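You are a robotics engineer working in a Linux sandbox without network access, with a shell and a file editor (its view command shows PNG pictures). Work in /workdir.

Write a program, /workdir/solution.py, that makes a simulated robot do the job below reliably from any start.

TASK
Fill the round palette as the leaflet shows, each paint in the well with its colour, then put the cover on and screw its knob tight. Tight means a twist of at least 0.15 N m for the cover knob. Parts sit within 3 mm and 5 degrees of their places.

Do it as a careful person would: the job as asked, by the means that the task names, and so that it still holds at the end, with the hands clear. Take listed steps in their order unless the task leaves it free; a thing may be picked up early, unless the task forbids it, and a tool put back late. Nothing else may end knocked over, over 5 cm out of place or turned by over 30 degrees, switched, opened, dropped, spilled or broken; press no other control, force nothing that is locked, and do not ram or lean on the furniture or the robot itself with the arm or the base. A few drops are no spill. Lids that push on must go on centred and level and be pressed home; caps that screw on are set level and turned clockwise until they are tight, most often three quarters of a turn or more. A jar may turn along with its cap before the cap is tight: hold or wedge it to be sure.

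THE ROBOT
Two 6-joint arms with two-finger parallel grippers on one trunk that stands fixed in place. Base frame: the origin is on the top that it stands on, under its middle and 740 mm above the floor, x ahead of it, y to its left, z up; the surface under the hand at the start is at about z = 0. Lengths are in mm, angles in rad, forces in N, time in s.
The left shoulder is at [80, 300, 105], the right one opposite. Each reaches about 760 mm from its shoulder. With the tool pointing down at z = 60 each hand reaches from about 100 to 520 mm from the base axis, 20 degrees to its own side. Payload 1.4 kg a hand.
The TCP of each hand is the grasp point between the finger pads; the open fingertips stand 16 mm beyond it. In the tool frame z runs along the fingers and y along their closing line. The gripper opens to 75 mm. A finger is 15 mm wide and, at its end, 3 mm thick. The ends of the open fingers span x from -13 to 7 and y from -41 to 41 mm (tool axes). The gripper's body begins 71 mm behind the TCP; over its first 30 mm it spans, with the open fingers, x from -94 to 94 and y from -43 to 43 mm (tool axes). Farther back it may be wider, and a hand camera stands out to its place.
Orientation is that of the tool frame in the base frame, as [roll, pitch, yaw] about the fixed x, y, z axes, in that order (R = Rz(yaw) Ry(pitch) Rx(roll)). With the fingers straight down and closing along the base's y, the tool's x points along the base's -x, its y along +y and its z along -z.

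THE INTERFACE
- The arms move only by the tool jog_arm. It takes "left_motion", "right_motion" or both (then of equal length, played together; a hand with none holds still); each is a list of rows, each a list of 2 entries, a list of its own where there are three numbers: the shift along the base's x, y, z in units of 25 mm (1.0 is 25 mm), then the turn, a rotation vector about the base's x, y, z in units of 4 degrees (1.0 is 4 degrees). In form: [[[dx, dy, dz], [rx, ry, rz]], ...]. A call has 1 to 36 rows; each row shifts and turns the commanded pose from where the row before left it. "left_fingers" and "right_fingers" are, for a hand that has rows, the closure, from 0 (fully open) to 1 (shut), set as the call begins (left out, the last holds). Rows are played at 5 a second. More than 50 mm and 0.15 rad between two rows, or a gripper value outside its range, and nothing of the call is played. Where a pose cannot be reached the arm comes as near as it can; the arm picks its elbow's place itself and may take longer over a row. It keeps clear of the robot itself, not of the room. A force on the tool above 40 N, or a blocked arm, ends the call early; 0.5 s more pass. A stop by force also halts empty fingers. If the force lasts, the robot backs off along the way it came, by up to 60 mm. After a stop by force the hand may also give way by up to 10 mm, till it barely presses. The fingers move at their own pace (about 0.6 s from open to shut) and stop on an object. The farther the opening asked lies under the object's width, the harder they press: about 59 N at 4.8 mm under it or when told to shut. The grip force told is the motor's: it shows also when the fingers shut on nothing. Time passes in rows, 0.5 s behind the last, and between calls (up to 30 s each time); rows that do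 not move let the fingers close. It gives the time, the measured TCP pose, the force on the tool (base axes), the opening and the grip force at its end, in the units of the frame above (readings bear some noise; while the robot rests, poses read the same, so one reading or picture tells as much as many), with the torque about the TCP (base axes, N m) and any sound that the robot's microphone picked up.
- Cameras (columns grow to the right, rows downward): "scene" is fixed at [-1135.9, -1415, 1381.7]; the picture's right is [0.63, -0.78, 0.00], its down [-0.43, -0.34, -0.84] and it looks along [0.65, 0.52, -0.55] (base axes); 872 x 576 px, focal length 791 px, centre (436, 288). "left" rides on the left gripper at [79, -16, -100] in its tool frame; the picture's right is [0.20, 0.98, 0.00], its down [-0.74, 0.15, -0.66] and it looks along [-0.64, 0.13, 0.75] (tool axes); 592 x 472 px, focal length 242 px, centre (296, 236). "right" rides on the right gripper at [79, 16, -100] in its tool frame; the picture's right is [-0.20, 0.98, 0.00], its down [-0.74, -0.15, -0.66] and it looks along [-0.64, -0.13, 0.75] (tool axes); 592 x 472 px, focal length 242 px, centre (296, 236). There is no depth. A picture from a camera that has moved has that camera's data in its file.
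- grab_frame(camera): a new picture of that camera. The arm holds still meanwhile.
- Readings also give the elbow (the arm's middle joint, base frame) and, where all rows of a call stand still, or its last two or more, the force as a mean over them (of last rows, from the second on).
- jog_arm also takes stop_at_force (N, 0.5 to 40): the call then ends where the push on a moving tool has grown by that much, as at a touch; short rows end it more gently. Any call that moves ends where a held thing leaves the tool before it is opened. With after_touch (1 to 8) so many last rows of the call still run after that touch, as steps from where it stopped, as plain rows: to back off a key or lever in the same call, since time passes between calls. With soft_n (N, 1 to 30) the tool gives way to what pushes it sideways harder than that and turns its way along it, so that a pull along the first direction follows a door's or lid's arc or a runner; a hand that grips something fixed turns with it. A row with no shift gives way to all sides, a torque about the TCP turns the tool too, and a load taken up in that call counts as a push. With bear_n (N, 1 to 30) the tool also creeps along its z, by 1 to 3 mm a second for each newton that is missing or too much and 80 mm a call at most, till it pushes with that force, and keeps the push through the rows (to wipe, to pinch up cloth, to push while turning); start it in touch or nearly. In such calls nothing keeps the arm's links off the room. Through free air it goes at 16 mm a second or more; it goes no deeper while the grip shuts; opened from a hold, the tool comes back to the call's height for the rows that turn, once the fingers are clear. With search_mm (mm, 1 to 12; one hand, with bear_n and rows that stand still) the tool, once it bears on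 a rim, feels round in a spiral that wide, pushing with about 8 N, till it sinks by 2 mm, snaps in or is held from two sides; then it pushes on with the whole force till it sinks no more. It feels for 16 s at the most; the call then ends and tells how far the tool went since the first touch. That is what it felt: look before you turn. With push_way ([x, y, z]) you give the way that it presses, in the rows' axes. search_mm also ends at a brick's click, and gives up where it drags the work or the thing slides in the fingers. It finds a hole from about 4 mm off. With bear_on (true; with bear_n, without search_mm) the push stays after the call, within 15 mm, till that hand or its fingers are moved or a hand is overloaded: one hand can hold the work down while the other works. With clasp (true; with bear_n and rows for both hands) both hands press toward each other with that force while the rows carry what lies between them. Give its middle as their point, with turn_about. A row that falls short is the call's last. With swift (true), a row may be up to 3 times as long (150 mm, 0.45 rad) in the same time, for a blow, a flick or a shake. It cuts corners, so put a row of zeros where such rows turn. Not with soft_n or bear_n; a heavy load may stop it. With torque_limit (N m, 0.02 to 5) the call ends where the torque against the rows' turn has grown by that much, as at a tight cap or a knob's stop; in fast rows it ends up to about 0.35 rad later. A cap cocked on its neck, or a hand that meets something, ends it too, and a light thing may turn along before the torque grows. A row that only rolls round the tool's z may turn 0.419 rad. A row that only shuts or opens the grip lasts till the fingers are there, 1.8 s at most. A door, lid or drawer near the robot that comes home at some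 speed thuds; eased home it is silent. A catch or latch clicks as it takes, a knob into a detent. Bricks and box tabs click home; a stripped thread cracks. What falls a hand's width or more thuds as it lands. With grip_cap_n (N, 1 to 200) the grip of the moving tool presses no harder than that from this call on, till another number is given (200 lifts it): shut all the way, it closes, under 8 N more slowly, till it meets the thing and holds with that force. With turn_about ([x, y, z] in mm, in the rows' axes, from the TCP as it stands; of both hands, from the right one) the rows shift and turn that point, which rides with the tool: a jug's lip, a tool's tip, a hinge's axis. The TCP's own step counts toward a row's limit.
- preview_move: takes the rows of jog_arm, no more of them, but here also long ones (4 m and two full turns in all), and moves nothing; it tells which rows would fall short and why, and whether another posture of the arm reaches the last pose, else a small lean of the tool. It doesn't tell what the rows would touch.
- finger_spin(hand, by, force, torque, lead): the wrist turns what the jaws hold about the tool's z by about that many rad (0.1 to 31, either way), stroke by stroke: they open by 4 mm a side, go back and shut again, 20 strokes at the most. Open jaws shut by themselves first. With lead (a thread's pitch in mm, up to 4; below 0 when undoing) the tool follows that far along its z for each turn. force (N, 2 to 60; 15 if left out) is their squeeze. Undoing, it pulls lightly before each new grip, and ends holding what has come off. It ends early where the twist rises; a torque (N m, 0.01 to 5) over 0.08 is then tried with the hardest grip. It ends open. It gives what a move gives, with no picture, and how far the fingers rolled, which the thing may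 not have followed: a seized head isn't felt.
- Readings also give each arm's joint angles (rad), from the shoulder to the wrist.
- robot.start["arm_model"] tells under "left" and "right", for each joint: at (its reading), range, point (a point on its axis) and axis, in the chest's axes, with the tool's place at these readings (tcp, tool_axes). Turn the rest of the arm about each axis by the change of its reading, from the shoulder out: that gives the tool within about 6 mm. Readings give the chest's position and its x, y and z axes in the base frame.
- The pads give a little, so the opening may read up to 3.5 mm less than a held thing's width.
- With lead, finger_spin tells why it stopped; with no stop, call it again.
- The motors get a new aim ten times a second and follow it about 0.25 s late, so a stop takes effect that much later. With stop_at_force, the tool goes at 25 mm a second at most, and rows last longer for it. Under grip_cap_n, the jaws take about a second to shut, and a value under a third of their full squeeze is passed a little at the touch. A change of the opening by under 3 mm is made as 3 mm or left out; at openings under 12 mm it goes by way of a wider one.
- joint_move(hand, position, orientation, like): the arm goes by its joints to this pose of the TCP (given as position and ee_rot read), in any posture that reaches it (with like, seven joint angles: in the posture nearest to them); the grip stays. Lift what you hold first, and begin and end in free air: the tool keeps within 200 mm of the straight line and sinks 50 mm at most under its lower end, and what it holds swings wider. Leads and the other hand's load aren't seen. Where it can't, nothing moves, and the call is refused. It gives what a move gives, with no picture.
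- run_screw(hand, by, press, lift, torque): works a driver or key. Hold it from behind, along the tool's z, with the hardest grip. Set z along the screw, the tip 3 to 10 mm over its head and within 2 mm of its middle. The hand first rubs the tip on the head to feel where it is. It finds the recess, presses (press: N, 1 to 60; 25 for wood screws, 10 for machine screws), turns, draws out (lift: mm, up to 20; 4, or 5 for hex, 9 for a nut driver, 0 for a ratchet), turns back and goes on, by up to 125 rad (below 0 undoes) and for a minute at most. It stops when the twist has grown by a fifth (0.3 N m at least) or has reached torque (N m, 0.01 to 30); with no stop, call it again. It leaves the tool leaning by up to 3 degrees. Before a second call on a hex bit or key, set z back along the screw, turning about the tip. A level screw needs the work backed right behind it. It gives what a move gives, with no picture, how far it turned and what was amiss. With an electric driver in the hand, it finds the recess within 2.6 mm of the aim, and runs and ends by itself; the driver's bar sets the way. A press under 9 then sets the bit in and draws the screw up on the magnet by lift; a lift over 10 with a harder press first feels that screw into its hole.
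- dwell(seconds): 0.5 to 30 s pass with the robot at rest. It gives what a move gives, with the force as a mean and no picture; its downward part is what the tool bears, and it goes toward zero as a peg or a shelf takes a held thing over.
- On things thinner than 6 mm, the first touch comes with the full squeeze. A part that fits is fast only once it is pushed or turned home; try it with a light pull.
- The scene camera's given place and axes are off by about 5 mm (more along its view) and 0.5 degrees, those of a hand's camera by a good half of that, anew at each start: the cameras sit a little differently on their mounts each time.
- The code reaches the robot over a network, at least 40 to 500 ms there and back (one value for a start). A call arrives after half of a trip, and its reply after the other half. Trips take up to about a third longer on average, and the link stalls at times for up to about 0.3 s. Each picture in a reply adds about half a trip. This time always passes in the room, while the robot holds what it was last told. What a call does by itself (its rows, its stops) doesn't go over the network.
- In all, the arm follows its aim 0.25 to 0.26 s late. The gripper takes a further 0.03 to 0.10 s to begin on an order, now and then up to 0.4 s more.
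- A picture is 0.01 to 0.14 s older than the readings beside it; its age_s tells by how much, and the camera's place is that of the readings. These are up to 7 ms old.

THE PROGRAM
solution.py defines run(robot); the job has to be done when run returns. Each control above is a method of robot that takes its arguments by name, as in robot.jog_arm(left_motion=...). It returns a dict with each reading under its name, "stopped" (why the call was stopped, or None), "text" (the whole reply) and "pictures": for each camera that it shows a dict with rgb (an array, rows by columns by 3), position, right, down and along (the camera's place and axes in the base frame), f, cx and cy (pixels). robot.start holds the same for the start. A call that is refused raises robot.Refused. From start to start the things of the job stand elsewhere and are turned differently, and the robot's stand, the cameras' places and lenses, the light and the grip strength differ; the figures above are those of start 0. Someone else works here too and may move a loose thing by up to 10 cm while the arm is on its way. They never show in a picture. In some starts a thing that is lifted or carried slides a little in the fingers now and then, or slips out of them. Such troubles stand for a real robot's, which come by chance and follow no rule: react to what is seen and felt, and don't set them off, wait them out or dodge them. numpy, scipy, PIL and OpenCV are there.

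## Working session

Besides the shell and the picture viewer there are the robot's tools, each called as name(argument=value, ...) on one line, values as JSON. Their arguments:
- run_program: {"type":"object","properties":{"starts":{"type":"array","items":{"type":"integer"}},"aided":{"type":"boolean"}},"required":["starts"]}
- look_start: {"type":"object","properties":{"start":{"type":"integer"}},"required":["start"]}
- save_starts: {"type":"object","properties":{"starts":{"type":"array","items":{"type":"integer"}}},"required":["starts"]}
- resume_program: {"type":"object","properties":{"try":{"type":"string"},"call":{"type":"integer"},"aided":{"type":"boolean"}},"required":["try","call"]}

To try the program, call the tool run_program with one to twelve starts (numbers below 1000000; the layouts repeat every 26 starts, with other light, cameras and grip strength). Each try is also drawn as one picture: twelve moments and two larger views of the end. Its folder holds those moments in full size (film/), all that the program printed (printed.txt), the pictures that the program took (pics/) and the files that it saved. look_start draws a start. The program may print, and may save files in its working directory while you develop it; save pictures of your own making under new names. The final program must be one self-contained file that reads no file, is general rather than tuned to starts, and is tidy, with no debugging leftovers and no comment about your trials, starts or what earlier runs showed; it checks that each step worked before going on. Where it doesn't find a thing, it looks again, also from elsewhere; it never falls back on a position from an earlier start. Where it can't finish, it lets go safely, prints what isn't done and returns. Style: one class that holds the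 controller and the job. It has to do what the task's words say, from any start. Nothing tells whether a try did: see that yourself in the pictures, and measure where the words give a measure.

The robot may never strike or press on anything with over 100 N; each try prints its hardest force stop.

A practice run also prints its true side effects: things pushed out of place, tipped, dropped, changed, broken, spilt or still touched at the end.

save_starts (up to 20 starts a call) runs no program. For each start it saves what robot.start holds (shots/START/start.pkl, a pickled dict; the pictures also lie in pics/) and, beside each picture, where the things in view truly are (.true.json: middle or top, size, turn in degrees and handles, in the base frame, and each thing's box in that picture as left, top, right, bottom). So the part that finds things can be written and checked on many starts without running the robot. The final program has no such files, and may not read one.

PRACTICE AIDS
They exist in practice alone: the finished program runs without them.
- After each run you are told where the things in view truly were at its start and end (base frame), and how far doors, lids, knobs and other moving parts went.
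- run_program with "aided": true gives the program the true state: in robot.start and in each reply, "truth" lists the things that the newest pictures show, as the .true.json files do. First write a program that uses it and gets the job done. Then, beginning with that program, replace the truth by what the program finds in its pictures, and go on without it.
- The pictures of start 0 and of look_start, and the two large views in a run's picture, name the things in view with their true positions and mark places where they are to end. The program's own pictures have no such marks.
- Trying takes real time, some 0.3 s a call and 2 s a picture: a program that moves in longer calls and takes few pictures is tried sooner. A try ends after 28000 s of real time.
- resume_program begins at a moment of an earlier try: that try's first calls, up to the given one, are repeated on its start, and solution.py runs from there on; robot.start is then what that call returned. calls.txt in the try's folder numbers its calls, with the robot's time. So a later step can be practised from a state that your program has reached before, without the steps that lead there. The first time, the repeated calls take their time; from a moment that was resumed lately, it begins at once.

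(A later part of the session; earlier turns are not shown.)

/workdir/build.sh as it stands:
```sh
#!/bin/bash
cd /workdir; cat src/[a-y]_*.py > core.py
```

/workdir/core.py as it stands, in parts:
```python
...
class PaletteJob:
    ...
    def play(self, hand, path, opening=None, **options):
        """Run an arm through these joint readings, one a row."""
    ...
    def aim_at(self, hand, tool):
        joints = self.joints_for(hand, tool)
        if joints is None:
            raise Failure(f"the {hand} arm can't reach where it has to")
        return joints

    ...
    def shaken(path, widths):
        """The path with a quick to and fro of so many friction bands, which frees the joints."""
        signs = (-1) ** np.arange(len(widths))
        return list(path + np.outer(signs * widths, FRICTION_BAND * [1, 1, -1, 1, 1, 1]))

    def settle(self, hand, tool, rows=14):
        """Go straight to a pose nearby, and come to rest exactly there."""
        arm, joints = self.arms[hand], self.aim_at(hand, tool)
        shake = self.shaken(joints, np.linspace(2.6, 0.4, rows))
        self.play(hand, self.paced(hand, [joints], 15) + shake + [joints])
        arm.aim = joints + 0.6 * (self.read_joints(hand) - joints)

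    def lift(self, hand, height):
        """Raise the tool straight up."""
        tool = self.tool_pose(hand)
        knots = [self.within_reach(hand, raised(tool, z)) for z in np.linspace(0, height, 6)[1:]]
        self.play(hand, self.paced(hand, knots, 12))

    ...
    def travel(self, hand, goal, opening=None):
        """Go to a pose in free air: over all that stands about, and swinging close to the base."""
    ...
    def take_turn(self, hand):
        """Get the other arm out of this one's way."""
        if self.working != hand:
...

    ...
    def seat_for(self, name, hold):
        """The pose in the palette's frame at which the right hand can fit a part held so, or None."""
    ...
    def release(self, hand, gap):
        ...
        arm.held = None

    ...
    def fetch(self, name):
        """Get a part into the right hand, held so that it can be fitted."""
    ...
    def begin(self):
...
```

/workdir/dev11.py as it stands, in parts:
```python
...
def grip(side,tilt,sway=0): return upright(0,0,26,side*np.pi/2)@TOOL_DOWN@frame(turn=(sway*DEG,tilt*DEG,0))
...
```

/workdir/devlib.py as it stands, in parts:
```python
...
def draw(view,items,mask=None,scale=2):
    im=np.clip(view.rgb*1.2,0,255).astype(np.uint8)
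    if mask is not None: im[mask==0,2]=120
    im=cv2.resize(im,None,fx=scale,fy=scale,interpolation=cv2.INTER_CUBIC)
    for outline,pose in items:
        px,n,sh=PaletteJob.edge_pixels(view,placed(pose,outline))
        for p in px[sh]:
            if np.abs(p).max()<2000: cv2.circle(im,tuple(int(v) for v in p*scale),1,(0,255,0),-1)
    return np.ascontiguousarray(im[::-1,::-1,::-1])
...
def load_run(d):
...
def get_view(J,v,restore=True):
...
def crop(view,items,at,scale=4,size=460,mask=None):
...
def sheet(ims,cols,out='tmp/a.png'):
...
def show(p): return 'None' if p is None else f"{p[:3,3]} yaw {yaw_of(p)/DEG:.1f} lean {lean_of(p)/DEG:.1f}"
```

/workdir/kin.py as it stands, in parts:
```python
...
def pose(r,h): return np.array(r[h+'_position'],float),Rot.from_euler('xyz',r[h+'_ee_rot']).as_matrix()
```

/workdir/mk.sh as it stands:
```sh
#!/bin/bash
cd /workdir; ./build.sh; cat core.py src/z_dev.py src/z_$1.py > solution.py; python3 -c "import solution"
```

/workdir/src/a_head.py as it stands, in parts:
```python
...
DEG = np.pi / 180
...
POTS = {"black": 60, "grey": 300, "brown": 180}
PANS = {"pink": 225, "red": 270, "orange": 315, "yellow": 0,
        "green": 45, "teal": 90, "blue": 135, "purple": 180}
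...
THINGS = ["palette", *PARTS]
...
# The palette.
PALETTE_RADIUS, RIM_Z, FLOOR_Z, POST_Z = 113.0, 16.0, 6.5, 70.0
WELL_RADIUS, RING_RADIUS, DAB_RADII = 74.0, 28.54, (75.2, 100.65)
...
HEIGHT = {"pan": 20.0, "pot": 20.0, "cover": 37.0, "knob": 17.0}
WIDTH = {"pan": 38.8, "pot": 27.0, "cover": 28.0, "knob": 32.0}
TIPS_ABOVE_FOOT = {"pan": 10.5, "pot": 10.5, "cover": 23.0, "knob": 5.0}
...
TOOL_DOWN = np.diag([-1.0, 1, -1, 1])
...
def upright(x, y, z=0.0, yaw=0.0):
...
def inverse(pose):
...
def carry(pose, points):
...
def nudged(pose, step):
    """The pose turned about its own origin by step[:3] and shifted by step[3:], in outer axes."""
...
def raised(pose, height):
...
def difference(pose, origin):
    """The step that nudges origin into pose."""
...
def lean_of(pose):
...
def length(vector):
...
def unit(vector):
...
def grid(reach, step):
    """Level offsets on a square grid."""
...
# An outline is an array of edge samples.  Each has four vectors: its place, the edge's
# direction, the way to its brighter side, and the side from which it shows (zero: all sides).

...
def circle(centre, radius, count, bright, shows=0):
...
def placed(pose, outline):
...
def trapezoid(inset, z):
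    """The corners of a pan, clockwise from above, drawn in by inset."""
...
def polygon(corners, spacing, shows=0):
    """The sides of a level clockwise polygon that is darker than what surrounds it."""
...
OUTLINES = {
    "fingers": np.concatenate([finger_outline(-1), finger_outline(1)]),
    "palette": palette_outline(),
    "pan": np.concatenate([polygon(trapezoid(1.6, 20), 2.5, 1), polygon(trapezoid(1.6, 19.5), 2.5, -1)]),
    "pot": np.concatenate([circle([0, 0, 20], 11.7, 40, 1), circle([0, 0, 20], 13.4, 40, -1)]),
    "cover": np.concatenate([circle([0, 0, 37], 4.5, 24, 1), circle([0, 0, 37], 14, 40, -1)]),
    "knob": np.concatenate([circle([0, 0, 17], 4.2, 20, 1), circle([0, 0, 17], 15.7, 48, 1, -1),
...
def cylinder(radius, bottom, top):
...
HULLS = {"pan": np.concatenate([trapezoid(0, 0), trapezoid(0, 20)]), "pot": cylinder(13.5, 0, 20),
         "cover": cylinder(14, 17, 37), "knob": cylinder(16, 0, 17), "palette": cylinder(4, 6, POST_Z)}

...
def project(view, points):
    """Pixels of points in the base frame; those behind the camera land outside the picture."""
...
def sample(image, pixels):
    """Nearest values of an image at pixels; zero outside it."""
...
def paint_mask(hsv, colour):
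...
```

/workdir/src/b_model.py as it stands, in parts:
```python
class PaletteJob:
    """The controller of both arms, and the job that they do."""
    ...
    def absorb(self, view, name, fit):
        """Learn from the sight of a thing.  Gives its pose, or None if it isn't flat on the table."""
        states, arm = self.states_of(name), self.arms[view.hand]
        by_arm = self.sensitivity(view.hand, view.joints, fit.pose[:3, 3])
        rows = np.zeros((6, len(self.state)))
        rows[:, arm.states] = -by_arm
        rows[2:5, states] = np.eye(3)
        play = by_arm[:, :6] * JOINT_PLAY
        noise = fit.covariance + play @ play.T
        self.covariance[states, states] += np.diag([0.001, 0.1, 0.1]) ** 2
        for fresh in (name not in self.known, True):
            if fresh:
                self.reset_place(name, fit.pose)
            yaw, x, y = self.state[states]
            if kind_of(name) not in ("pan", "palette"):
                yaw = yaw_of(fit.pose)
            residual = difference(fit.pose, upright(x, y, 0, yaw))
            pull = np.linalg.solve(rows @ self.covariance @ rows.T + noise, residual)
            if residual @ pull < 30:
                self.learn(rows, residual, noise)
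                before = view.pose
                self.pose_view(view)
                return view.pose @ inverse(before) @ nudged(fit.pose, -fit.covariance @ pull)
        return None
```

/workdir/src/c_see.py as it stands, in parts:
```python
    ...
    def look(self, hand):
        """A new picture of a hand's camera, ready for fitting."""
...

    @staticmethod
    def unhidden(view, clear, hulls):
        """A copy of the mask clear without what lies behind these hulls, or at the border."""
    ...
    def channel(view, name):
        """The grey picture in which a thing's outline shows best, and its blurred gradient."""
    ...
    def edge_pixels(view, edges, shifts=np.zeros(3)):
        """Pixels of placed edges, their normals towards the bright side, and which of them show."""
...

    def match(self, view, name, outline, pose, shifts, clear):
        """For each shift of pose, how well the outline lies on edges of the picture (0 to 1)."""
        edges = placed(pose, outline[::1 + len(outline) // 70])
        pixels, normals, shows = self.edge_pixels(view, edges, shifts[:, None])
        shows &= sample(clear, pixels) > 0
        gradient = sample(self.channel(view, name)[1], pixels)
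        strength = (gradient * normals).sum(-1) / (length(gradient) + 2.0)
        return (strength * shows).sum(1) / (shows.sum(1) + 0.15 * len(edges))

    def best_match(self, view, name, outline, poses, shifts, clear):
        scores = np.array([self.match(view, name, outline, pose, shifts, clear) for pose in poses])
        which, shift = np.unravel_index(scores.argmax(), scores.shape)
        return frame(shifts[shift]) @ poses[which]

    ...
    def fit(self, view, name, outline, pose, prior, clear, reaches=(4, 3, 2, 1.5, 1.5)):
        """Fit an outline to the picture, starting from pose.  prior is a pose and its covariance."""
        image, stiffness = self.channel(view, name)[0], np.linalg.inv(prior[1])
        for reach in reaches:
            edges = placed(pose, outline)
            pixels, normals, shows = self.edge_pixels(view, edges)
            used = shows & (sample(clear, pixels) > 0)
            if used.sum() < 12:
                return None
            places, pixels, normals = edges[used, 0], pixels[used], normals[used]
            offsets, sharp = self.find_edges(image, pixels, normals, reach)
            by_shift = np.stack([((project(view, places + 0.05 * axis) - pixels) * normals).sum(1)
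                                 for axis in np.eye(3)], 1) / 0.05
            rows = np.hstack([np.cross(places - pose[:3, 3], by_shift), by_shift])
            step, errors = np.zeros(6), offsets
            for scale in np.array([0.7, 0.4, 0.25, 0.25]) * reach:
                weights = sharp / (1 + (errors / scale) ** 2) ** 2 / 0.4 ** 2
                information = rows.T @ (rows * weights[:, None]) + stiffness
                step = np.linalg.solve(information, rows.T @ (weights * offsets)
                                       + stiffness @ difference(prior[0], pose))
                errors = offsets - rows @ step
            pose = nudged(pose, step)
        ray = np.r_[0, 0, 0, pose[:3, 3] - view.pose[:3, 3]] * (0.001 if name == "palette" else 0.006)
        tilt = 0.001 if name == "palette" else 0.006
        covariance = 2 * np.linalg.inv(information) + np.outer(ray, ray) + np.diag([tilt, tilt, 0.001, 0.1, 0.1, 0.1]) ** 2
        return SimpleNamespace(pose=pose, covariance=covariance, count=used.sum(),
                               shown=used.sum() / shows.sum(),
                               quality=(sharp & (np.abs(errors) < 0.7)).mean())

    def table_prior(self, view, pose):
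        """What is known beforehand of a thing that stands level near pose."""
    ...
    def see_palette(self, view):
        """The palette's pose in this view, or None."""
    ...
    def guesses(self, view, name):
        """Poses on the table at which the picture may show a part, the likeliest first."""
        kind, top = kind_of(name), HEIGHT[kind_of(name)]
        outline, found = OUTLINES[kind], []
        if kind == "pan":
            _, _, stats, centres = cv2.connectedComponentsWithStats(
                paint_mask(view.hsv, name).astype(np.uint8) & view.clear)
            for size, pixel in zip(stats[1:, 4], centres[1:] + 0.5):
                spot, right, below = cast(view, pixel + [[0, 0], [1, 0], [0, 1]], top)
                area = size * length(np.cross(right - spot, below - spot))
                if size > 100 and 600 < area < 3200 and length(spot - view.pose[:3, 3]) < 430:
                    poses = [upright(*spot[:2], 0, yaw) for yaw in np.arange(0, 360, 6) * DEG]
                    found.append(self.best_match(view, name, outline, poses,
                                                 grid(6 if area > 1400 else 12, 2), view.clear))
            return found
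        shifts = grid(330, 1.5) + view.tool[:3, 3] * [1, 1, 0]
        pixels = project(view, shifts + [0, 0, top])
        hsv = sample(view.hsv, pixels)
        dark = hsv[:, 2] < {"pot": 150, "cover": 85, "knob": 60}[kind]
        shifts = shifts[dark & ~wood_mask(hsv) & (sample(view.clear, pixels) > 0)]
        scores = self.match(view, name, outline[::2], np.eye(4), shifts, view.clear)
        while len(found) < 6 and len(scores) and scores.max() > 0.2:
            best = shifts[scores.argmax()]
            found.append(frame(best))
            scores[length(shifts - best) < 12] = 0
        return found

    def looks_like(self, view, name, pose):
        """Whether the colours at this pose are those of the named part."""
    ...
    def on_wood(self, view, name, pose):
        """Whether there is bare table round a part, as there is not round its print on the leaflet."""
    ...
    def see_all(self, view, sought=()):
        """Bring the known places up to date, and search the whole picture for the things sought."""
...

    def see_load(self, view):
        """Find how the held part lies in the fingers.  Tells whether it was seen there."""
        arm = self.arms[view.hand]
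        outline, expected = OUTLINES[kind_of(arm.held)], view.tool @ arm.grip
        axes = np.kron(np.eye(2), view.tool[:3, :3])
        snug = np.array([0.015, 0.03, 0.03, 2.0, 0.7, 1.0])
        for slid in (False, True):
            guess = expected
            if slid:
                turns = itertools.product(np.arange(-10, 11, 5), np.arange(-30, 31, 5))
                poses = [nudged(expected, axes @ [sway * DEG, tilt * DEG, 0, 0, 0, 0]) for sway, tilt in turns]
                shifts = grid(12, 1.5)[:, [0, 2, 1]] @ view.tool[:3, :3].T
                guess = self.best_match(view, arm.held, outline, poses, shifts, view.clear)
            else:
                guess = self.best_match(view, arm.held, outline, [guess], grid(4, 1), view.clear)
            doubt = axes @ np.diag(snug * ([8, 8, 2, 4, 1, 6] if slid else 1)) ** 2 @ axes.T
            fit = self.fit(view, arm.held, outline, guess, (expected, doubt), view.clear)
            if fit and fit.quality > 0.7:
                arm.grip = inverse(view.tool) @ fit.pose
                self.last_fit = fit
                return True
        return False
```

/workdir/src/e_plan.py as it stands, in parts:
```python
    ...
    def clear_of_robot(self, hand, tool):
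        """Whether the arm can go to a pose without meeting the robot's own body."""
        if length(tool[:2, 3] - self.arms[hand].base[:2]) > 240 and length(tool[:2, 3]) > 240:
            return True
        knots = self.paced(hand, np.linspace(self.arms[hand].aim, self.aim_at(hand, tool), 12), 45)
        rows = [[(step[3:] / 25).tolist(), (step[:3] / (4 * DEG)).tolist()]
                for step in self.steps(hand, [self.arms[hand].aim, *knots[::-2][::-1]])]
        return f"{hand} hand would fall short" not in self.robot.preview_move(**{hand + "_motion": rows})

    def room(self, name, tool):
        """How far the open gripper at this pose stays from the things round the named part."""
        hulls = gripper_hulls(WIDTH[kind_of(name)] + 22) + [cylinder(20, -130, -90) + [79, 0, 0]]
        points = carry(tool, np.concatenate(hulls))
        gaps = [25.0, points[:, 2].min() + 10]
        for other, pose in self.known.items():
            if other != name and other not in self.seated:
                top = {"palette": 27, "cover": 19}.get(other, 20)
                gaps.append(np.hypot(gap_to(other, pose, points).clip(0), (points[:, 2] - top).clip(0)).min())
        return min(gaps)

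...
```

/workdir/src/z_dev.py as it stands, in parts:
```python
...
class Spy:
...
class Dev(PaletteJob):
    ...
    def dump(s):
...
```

```bash
cd /workdir && python3 - <<'EOF'
s=open('src/a_head.py').read()
s=s.replace("113.0, 16.0, 6.5, 70.0","113.0, 20.8, 11.6, 70.0")
s=s.replace("polygon(trapezoid(1.6, 20), 2.5, 1), polygon(trapezoid(1.6, 19.5), 2.5, -1)","polygon(trapezoid(1.96, 20), 2.5, 1), polygon(trapezoid(1.96, 18.5), 2.5, -1)")
s=s.replace("circle([0, 0, 20], 11.7, 40, 1), circle([0, 0, 20], 13.4, 40, -1)","circle([0, 0, 20], 11.94, 40, 1), circle([0, 0, 20], 13.55, 40, -1)")
s=s.replace("circle([0, 0, 37], 4.5, 24, 1), circle([0, 0, 37], 14, 40, -1)","circle([0, 0, 37], 4.35, 24, 1), circle([0, 0, 37], 14.7, 40, -1)")
s=s.replace('"cover": 28.0','"cover": 30.0').replace("cylinder(14, 17, 37)","cylinder(15, 17, 37)")
open('src/a_head.py','w').write(s)
s=open('src/e_plan.py').read()
s=s.replace('''length(tool[:2, 3]) > 240:
            return True
''','''length(tool[:2, 3]) > 200:
            return True
        self.take_turn(hand)
''')
s=s.replace('{"palette": 27, "cover": 19}','{"palette": 32, "cover": 19}')
open('src/e_plan.py','w').write(s)
EOF
./build.sh; cat > dev15.py <<'EOF'
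from devlib import *
J,log,vs=load_run('runs/007_start0'); ims=[]
for k,w in enumerate(vs[:22]):
    if k: w['grip']=J.arms[w['hand']].grip if w['held'] and vs[k-1]['held'] else w['grip']
    v=get_view(J,w,False)
    if w['n'] in(45,):
        for g in J.guesses(v,'yellow'):
            f=J.fit(v,'yellow',OUTLINES['pan'],g,J.table_prior(v,g),v.clear); print('yellow',show(f.pose),f.quality,f.shown,J.looks_like(v,'yellow',f.pose),J.on_wood(v,'yellow',f.pose))
            ims.append(crop(v,[(OUTLINES['pan'],f.pose)],g[:3,3]))
        ims.append(cv2.resize(np.dstack([paint_mask(v.hsv,'yellow').astype(np.uint8)*255]*3),(460,460))[::-1,::-1]); print(sample(v.hsv,project(v,carry(J.known['yellow'],grid(8,8)+[0,0,20]))))
    J.see_all(v,THINGS if k<7 else ())
    if w['held']:
        ok=J.see_load(v); a=J.arms[v.hand]; print(w['n'],ok,J.last_fit.quality,show(a.grip@TOOL_DOWN)); ims.append(crop(v,[(OUTLINES['pot'],v.tool@a.grip)],carry(v.tool@a.grip,[0,0,12]),5))
print(J.state[:16]*1e3)
for n in THINGS: print(n,show(J.known.get(n)))
sheet(ims,4)
EOF
python3 dev15.py
```

```text
27 True 0.7272727272727273 [-2.21  0.14 23.8 ] yaw -45.0 lean 2.5
29 False 1.0 [-2.21  0.14 23.8 ] yaw -45.0 lean 2.5
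31 True 0.9761904761904762 [-1.34 -0.49 25.17] yaw -45.0 lean 1.0
33 True 0.7674418604651163 [-1.37 -0.54 25.26] yaw -45.0 lean 0.8
35 True 0.8571428571428571 [-1.54 -0.61 25.52] yaw -45.0 lean 0.9
37 True 0.8333333333333334 [-1.73 -0.69 25.81] yaw -45.0 lean 1.0
39 True 0.7906976744186046 [-1.86 -0.73 25.97] yaw -45.0 lean 0.9
yellow [205.31  22.5    1.3 ] yaw 2.1 lean 0.3 1.0 1.0 True True
[[ 47.9    0.97 133.34]
 [ 47.64   0.99 131.44]
 [ 47.8    1.   128.03]
 [ 48.04   0.92 147.93]
 [ 48.17   0.95 145.58]
 [ 48.15   0.98 138.86]
 [ 47.99   0.93 150.27]
 [ 48.3    0.95 149.9 ]
 [ 48.47   0.96 145.  ]]
[  -22.31    -7.56    14.76    26.      55.3     48.98     1.09    -0.38     1.98     8.64    -0.14     3.33    -0.01 -3974.04  -623.67  1778.53]
palette [ 329.   -202.57    0.  ] yaw -8.3 lean 0.0
black [ 203.27 -431.22    0.  ] yaw 0.7 lean 0.0
grey [ 201.72 -371.44    0.  ] yaw 0.1 lean 0.0
brown [ 216.05 -509.35    0.  ] yaw 0.7 lean 0.0
pink [342.39  81.75   0.  ] yaw -26.6 lean 0.0
red [367.24 -12.49   0.  ] yaw -0.8 lean 0.0
orange [459.23  87.09   0.  ] yaw -5.0 lean 0.0
yellow [205.99  20.81   0.  ] yaw 1.9 lean 0.0
green [463.06 -13.16   0.  ] yaw 12.4 lean 0.0
teal [234.81 191.46   0.  ] yaw -11.6 lean 0.0
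blue [159.73 -82.38   0.  ] yaw -0.8 lean 0.0
purple [280.31 -14.51   0.  ] yaw -13.0 lean 0.0
cover [ 398.89 -467.05    0.  ] yaw -1.7 lean 0.0
knob [452.34 197.5    0.  ] yaw -9.2 lean 0.0
```

View /workdir/tmp/a.png

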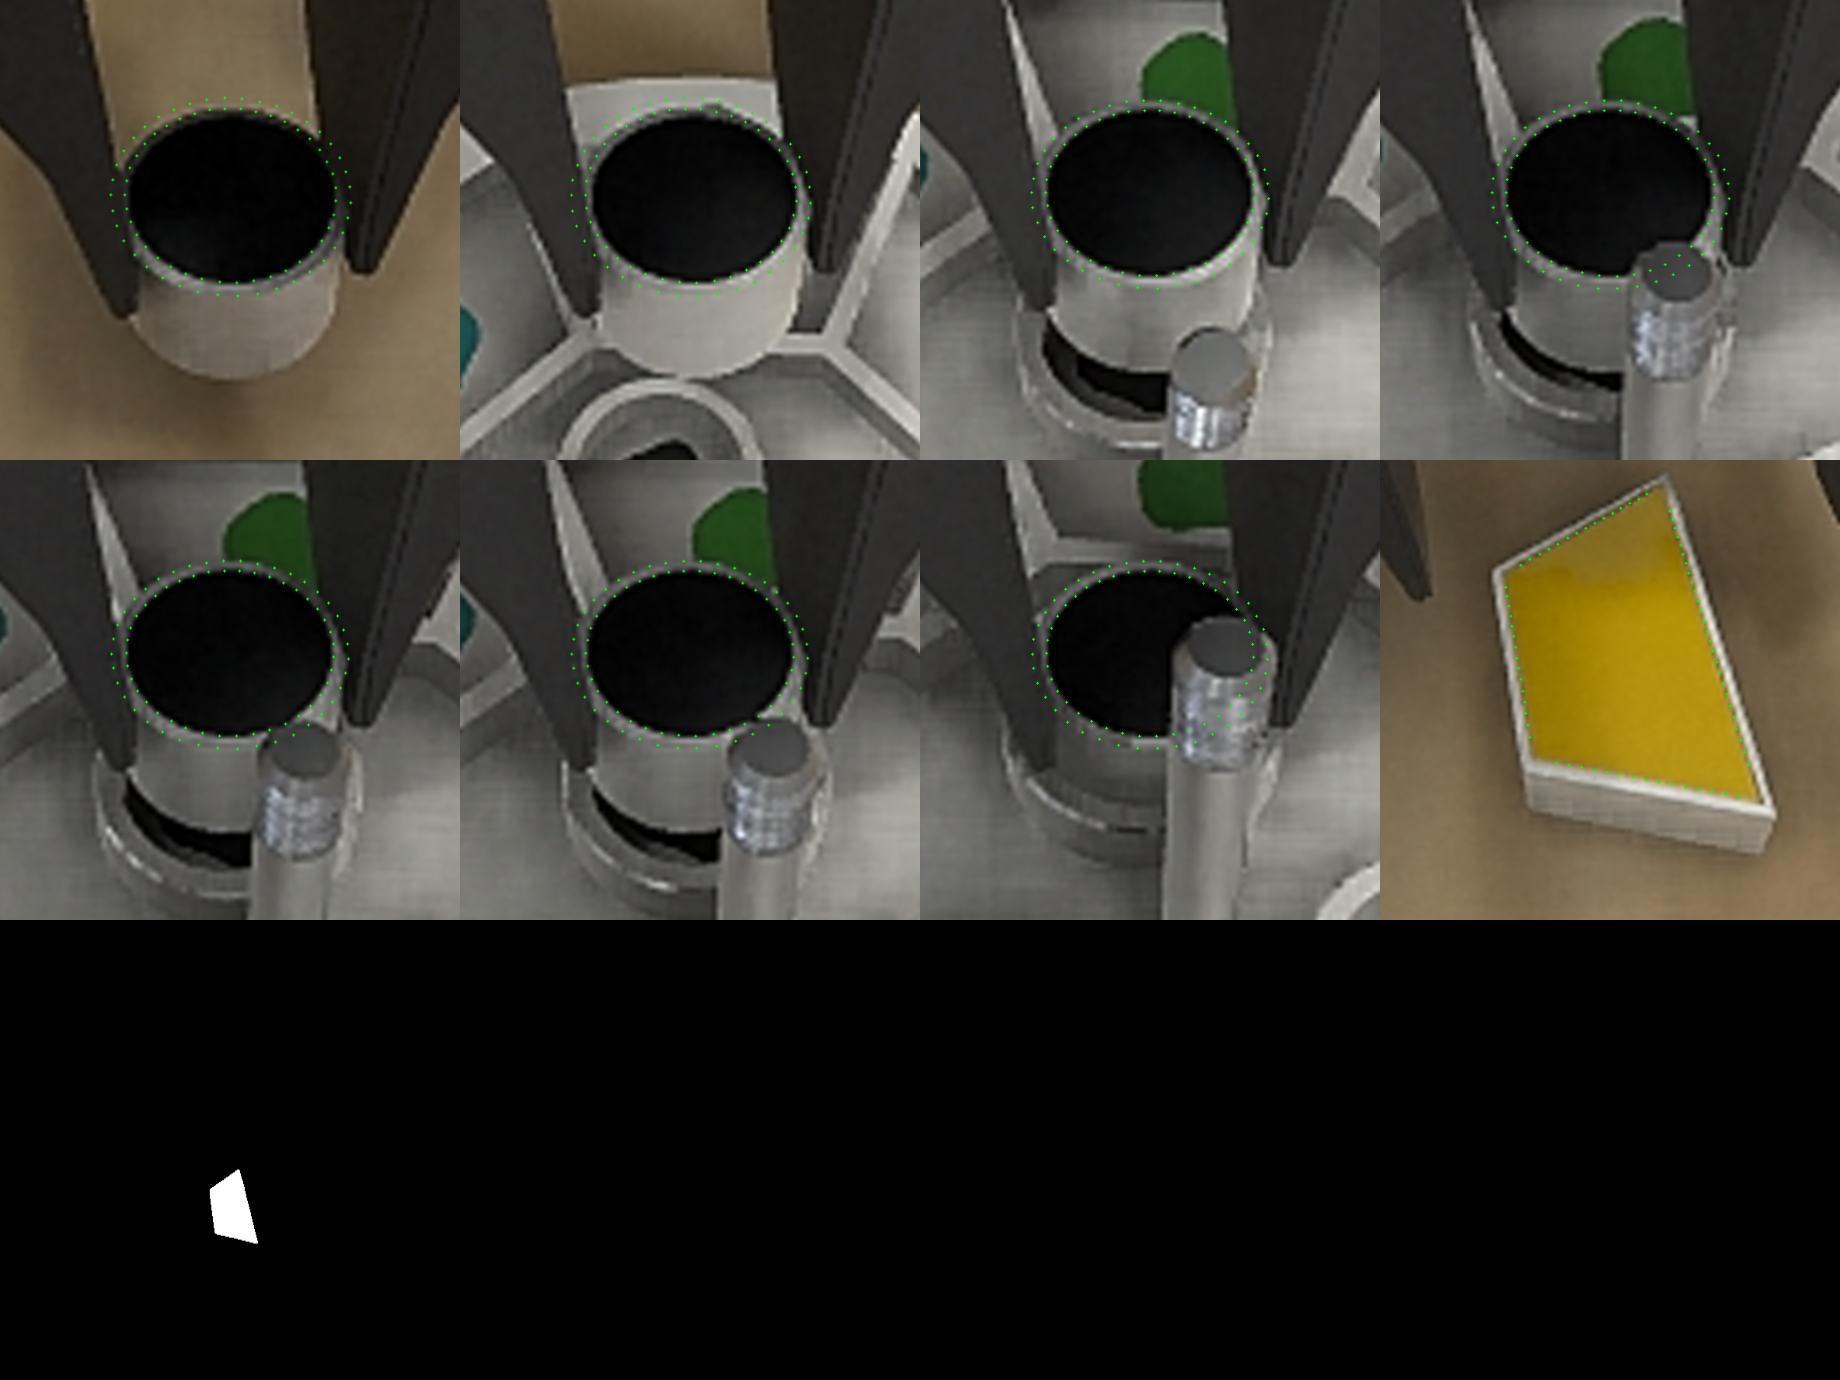

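```bash
cd /workdir && python3 - <<'EOF'
s=open('src/a_head.py').read()
s=s.replace("np.concatenate([circle([0, 0, 20], 11.94, 40, 1), circle([0, 0, 20], 13.55, 40, -1)])","circle([0, 0, 20], 11.94, 60, 1)")
s=s.replace("circle([0, 0, 37], 14.7, 40, -1)","circle([0, 0, 37], 14.7, 40, 0)")
s=s.replace("direction, the way to its brighter side, and the side from which it shows (zero: all sides).","direction, the way to its brighter side, and the side from which it shows (zero: any side).")
open('src/a_head.py','w').write(s)
s=open('src/c_see.py').read()
old=s[s.index("    @staticmethod\n    def edge_pixels"):s.index("    def best_match")]
new='''    def edge_pixels(self, view, name, edges, shifts=np.zeros(3)):
        """Pixels of placed edges, their normals towards the bright side, and which of them show."""
        places = edges[:, 0] + shifts
        pixels = project(view, places)
        along = unit(project(view, places + 0.2 * edges[:, 1]) - pixels)
        normals = np.stack([-along[..., 1], along[..., 0]], -1)
        bright = project(view, places + 0.2 * edges[:, 2]) - pixels
        bright += 1e-6 * sample(self.channel(view, name)[1], pixels)
        normals *= np.sign((bright * normals).sum(-1, keepdims=True))
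        return pixels, normals, ((view.pose[:3, 3] - places) * edges[:, 3]).sum(-1) >= 0

    def match(self, view, name, outline, pose, shifts, clear):
        """For each shift of pose, how well the outline lies on edges of the picture (0 to 1)."""
        edges = placed(pose, outline[::1 + len(outline) // 70])
        pixels, normals, shows = self.edge_pixels(view, name, edges, shifts[:, None])
        shows &= sample(clear, pixels) > 0
        gradient = sample(self.channel(view, name)[1], pixels)
        strength = (gradient * normals).sum(-1) / (length(gradient) + 2.0)
        return (strength * shows).sum(1) / (shows.sum(1) + 0.15 * len(edges))

'''
s=s.replace(old,new).replace("self.edge_pixels(view, edges)","self.edge_pixels(view, name, edges)")
s=s.replace('''        snug = np.array([0.015, 0.03, 0.03, 2.0, 0.7, 1.0])
''','''        snug = np.array([0.01, 0.015, 0.03, 2.0, 0.7, 0.6])
        clear = view.clear
        if "palette" in self.known:
            clear = self.unhidden(view, clear, [carry(self.known["palette"], HULLS["palette"])])
''')
a=s.index("    def see_load"); b=s[a:].replace("shifts, view.clear","shifts, clear").replace("grid(4, 1), view.clear","grid(4, 1), clear").replace("doubt), view.clear","doubt), clear")
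b=b.replace('''        if "palette" in self.known:
''','''        if arm.held in POTS:
''').replace('carry(self.known["palette"], HULLS["palette"])','carry(self.known["palette"], cylinder(5, max(expected[2, 3] + 20, 0), POST_Z))').replace("if arm.held in POTS:","if arm.held in POTS and expected[2, 3] < POST_Z - 30:")
s=s[:a]+b
open('src/c_see.py','w').write(s)
s=open('src/b_model.py').read()
s=s.replace('''nudged(fit.pose, -fit.covariance @ pull)
        return None''','''nudged(fit.pose, -fit.covariance @ pull)
        return fit.pose if abs(fit.pose[2, 3]) < 5 and lean_of(fit.pose) < 4 * DEG else None''')
open('src/b_model.py','w').write(s)
s=open('devlib.py').read()
s=s.replace("px,n,sh=PaletteJob.edge_pixels(view,placed(pose,outline))","px,n,sh=PaletteJob.edge_pixels(PaletteJob,view,'pot',placed(pose,outline))")
open('devlib.py','w').write(s)
EOF
cat > src/z_exp2.py <<'EOF'
def run(robot):
    spy = Spy(robot); J = Dev(spy); J.note0 = J.note
    try:
        J.begin()
        for name in ('black', 'yellow'):
            J.fetch(name); a = J.arms['right']; seat = J.seat_for(name, inverse(a.grip))
            J.travel('right', raised(J.known['palette'] @ seat @ inverse(a.grip), 30 if name in PANS else 68))
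            def measure():
                v = J.look('right'); P = J.see_palette(v); J.see_load(v)
                return P @ seat, difference(inverse(P @ seat) @ v.tool @ a.grip, np.eye(4))
            S, e = measure(); J.settle('right', raised(S, 22) @ inverse(a.grip))
            J.note = lambda *x: None
            for mode in ('dither', 'plain', 'wide'):
                for off in ((0, 0), (1, 0), (0, 1), (-1, 0), (0, -1), (2, 0), (0, 2), (-2, 0), (0, -2), (3, 0), (0, 3)):
                    S, e = measure(); J.settle('right', raised(S @ upright(*off), 14) @ inverse(a.grip))
                    S, e0 = measure()
                    q1 = J.aim_at('right', raised(S @ upright(*off), -1) @ inverse(a.grip))
                    if mode == 'dither': J.play('right', J.shaken(np.linspace(a.aim, q1, 20), np.full(20, 1.3)) + [q1])
                    if mode == 'wide': J.play('right', J.shaken(np.linspace(a.aim, q1, 20), np.full(20, 2.6)) + [q1])
                    if mode == 'plain': J.play('right', list(np.linspace(a.aim, q1, 6)))
                    F = J.readings['right_contact_force']; S1, e1 = measure()
                    J.note0(name, mode, off, 'before', e0[2:] * [57.3, 1, 1, 1], 'after', e1 * [57.3, 57.3, 57.3, 1, 1, 1], F, 'pal', (S1 - S)[:2, 3])
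                    J.lift('right', 20 - e1[5])
            J.note = J.note0
            S, e = measure(); J.settle('right', raised(S, 14) @ inverse(a.grip))
            q1 = J.aim_at('right', raised(S, -1) @ inverse(a.grip)); J.play('right', J.shaken(np.linspace(a.aim, q1, 20), np.full(20, 2.0)) + [q1])
            J.release('right', 4); J.seated[name] = seat; J.lift('right', 30 if name in PANS else 66); J.look('right')
    finally:
        J.dump()
EOF
./mk.sh exp2
```

```text
(no output)
```

run_program(starts=[0], aided=true)

```text
start 0: the program ran to its end; ended at 675 s after 452 calls; force stops 0; side effects: none; picture: runs/008_start0/film.png
truly, at the start (base frame, mm): round palette middle [337.0, -202.0, 35.0], turned -99.0 degrees; blue paint pan middle [170.0, -81.0, 10.0], turned -1.0 degrees; red paint pan middle [376.0, -13.0, 10.0], turned -1.0 degrees; green paint pan middle [473.0, -15.0, 10.0], turned 12.0 degrees; yellow paint pan middle [216.0, 21.0, 10.0], turned 1.0 degrees; purple paint pan middle [289.0, -14.0, 10.0], turned -13.0 degrees; orange paint pan middle [470.0, 85.0, 10.0], turned -5.0 degrees; teal paint pan middle [245.0, 189.0, 10.0], turned -12.0 degrees; pink paint pan middle [353.0, 81.0, 10.0], turned -27.0 degrees; grey paint pot middle [210.0, -369.0, 10.0], turned -91.0 degrees; black paint pot middle [210.0, -429.0, 10.0], turned -61.0 degrees; brown paint pot middle [223.0, -505.0, 10.0], turned -103.0 degrees; palette cover middle [408.0, -466.0, 18.0], turned -92.0 degrees; cover knob middle [462.0, 195.0, 9.0], turned -96.0 degrees; palette leaflet middle [644.0, -154.0, 133.0], turned -92.0 degrees; saucer middle [57.0, -535.0, 14.0], turned -90.0 degrees
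truly, at the end (base frame, mm): round palette middle [337.0, -202.0, 35.0], turned -99.0 degrees; blue paint pan middle [170.0, -81.0, 10.0], turned -1.0 degrees; red paint pan middle [376.0, -13.0, 10.0], turned -1.0 degrees; green paint pan middle [473.0, -15.0, 10.0], turned 12.0 degrees; yellow paint pan middle [410.0, -214.0, 22.0], turned -9.0 degrees; purple paint pan middle [289.0, -14.0, 10.0], turned -13.0 degrees; orange paint pan middle [470.0, 85.0, 10.0], turned -5.0 degrees; teal paint pan middle [245.0, 189.0, 10.0], turned -12.0 degrees; pink paint pan middle [353.0, 81.0, 10.0], turned -27.0 degrees; grey paint pot middle [210.0, -369.0, 10.0], turned -91.0 degrees; black paint pot middle [355.0, -180.0, 22.0], turned 37.0 degrees; brown paint pot middle [223.0, -505.0, 10.0], turned -103.0 degrees; palette cover middle [408.0, -466.0, 18.0], turned -92.0 degrees; cover knob middle [462.0, 195.0, 9.0], turned -96.0 degrees; palette leaflet middle [644.0, -154.0, 133.0], turned -92.0 degrees
1.51  9.95] [1.0, 1.1, 3.4] pal [ 0.16 -0.1 ]
[355 t=526] yellow plain (0, 2) before [ 0.08  0.35  2.25 13.05] after [ 0.12 -0.3   0.07  0.83  2.6   9.09] [1.6, 0.4, 4.4] pal [0.72 0.78]
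[361 t=533] yellow plain (-2, 0) before [ 0.03 -2.41  0.9  14.54] after [ 0.26 -0.51 -0.03 -0.86  1.61  9.15] [-0.1, -0.2, 4.6] pal [-0.06  0.77]
[367 t=540] yellow plain (0, -2) before [ 0.14  0.49 -0.56 14.56] after [ 0.41 -0.46  0.1   0.47 -0.75  6.96] [0.0, 0.3, 1.3] pal [ 0.01 -1.16]
[373 t=547] yellow plain (3, 0) before [-0.07  3.18 -0.26 15.65] after [ 0.04 -0.54  0.09  3.92  0.08  9.88] [1.4, 0.9, 5.8] pal [0.11 0.4 ]
[379 t=554] yellow plain (0, 3) before [-0.15 -1.18  1.55 13.76] after [ 0.28 -0.36 -0.2   1.02  2.8   9.18] [0.8, 0.2, 3.7] pal [0.41 0.31]
[385 t=564] yellow wide (0, 0) before [-0.05 -0.63 -0.63 14.1 ] after [-0.   -0.55 -0.29  0.62 -1.18  1.18] [-2.3, -0.8, 1.0] pal [-0.37  0.54]
[391 t=573] yellow wide (1, 0) before [ 0.32  1.19  1.69 14.48] after [ 0.   -0.23 -0.22  0.72 -1.22  1.12] [-1.6, -1.2, 0.5] pal [-0.16  0.43]
[397 t=583] yellow wide (0, 1) before [-0.04 -1.07  0.04 14.35] after [-0.23 -0.3  -0.31  0.65 -1.1   0.95] [-2.5, -2.0, -0.5] pal [-1.12  0.61]
[403 t=593] yellow wide (-1, 0) before [ 0.19 -1.99 -0.34 14.68] after [ 0.18 -0.64 -0.37  0.37 -0.89  1.98] [-3.3, -1.0, -1.4] pal [-0.89  0.62]
[409 t=603] yellow wide (0, -1) before [ 0.01 -1.06 -1.89 14.8 ] after [ 0.1  -0.61 -0.17  0.68 -1.06  1.27] [-3.3, -0.4, -1.9] pal [-0.81 -0.32]
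[415 t=613] yellow wide (2, 0) before [ 0.25  1.01 -0.09 15.73] after [-0.38 -1.9  -0.59  5.98 -3.98  9.07] [-0.7, -1.7, 1.8] pal [-0.23  0.8 ]
[421 t=623] yellow wide (0, 2) before [-0.02 -0.22  2.15 14.32] after [-0.61 -0.35 -0.5   0.59 -1.    0.98] [-1.3, -0.4, 0.3] pal [-0.51  1.25]
[427 t=633] yellow wide (-2, 0) before [ 0.18 -3.31  0.04 13.31] after [ 0.05 -1.17 -0.17  0.41 -1.    1.33] [-1.8, -1.3, 0.5] pal [-1.14  1.16]
[433 t=642] yellow wide (0, -2) before [-0.01 -0.79 -3.49 14.74] after [ 0.44 -0.38 -0.16  0.65 -1.15  1.46] [-1.9, -1.9, 0.0] pal [-0.62  0.27]
[439 t=652] yellow wide (3, 0) before [ 0.26  3.    0.42 15.36] after [-0.37 -1.7  -0.4   6.66 -3.01  9.19] [-1.5, 0.4, 2.2] pal [0.34 0.05]
[445 t=662] yellow wide (0, 3) before [-0.3   0.19  2.   14.45] after [-0.37 -0.52 -0.44  0.47 -0.11  1.  ] [-1.4, -1.1, 0.1] pal [0.14 1.76]
[447 t=663] load yellow True rot [ 0.02 -0.08  0.01] pos [-0.02 -0.01 -0.06] q 1.00 w 37.8
[448 t=667] settle rot [0.06 0.08 0.07] pos [ 1.    0.11 -0.44]
```

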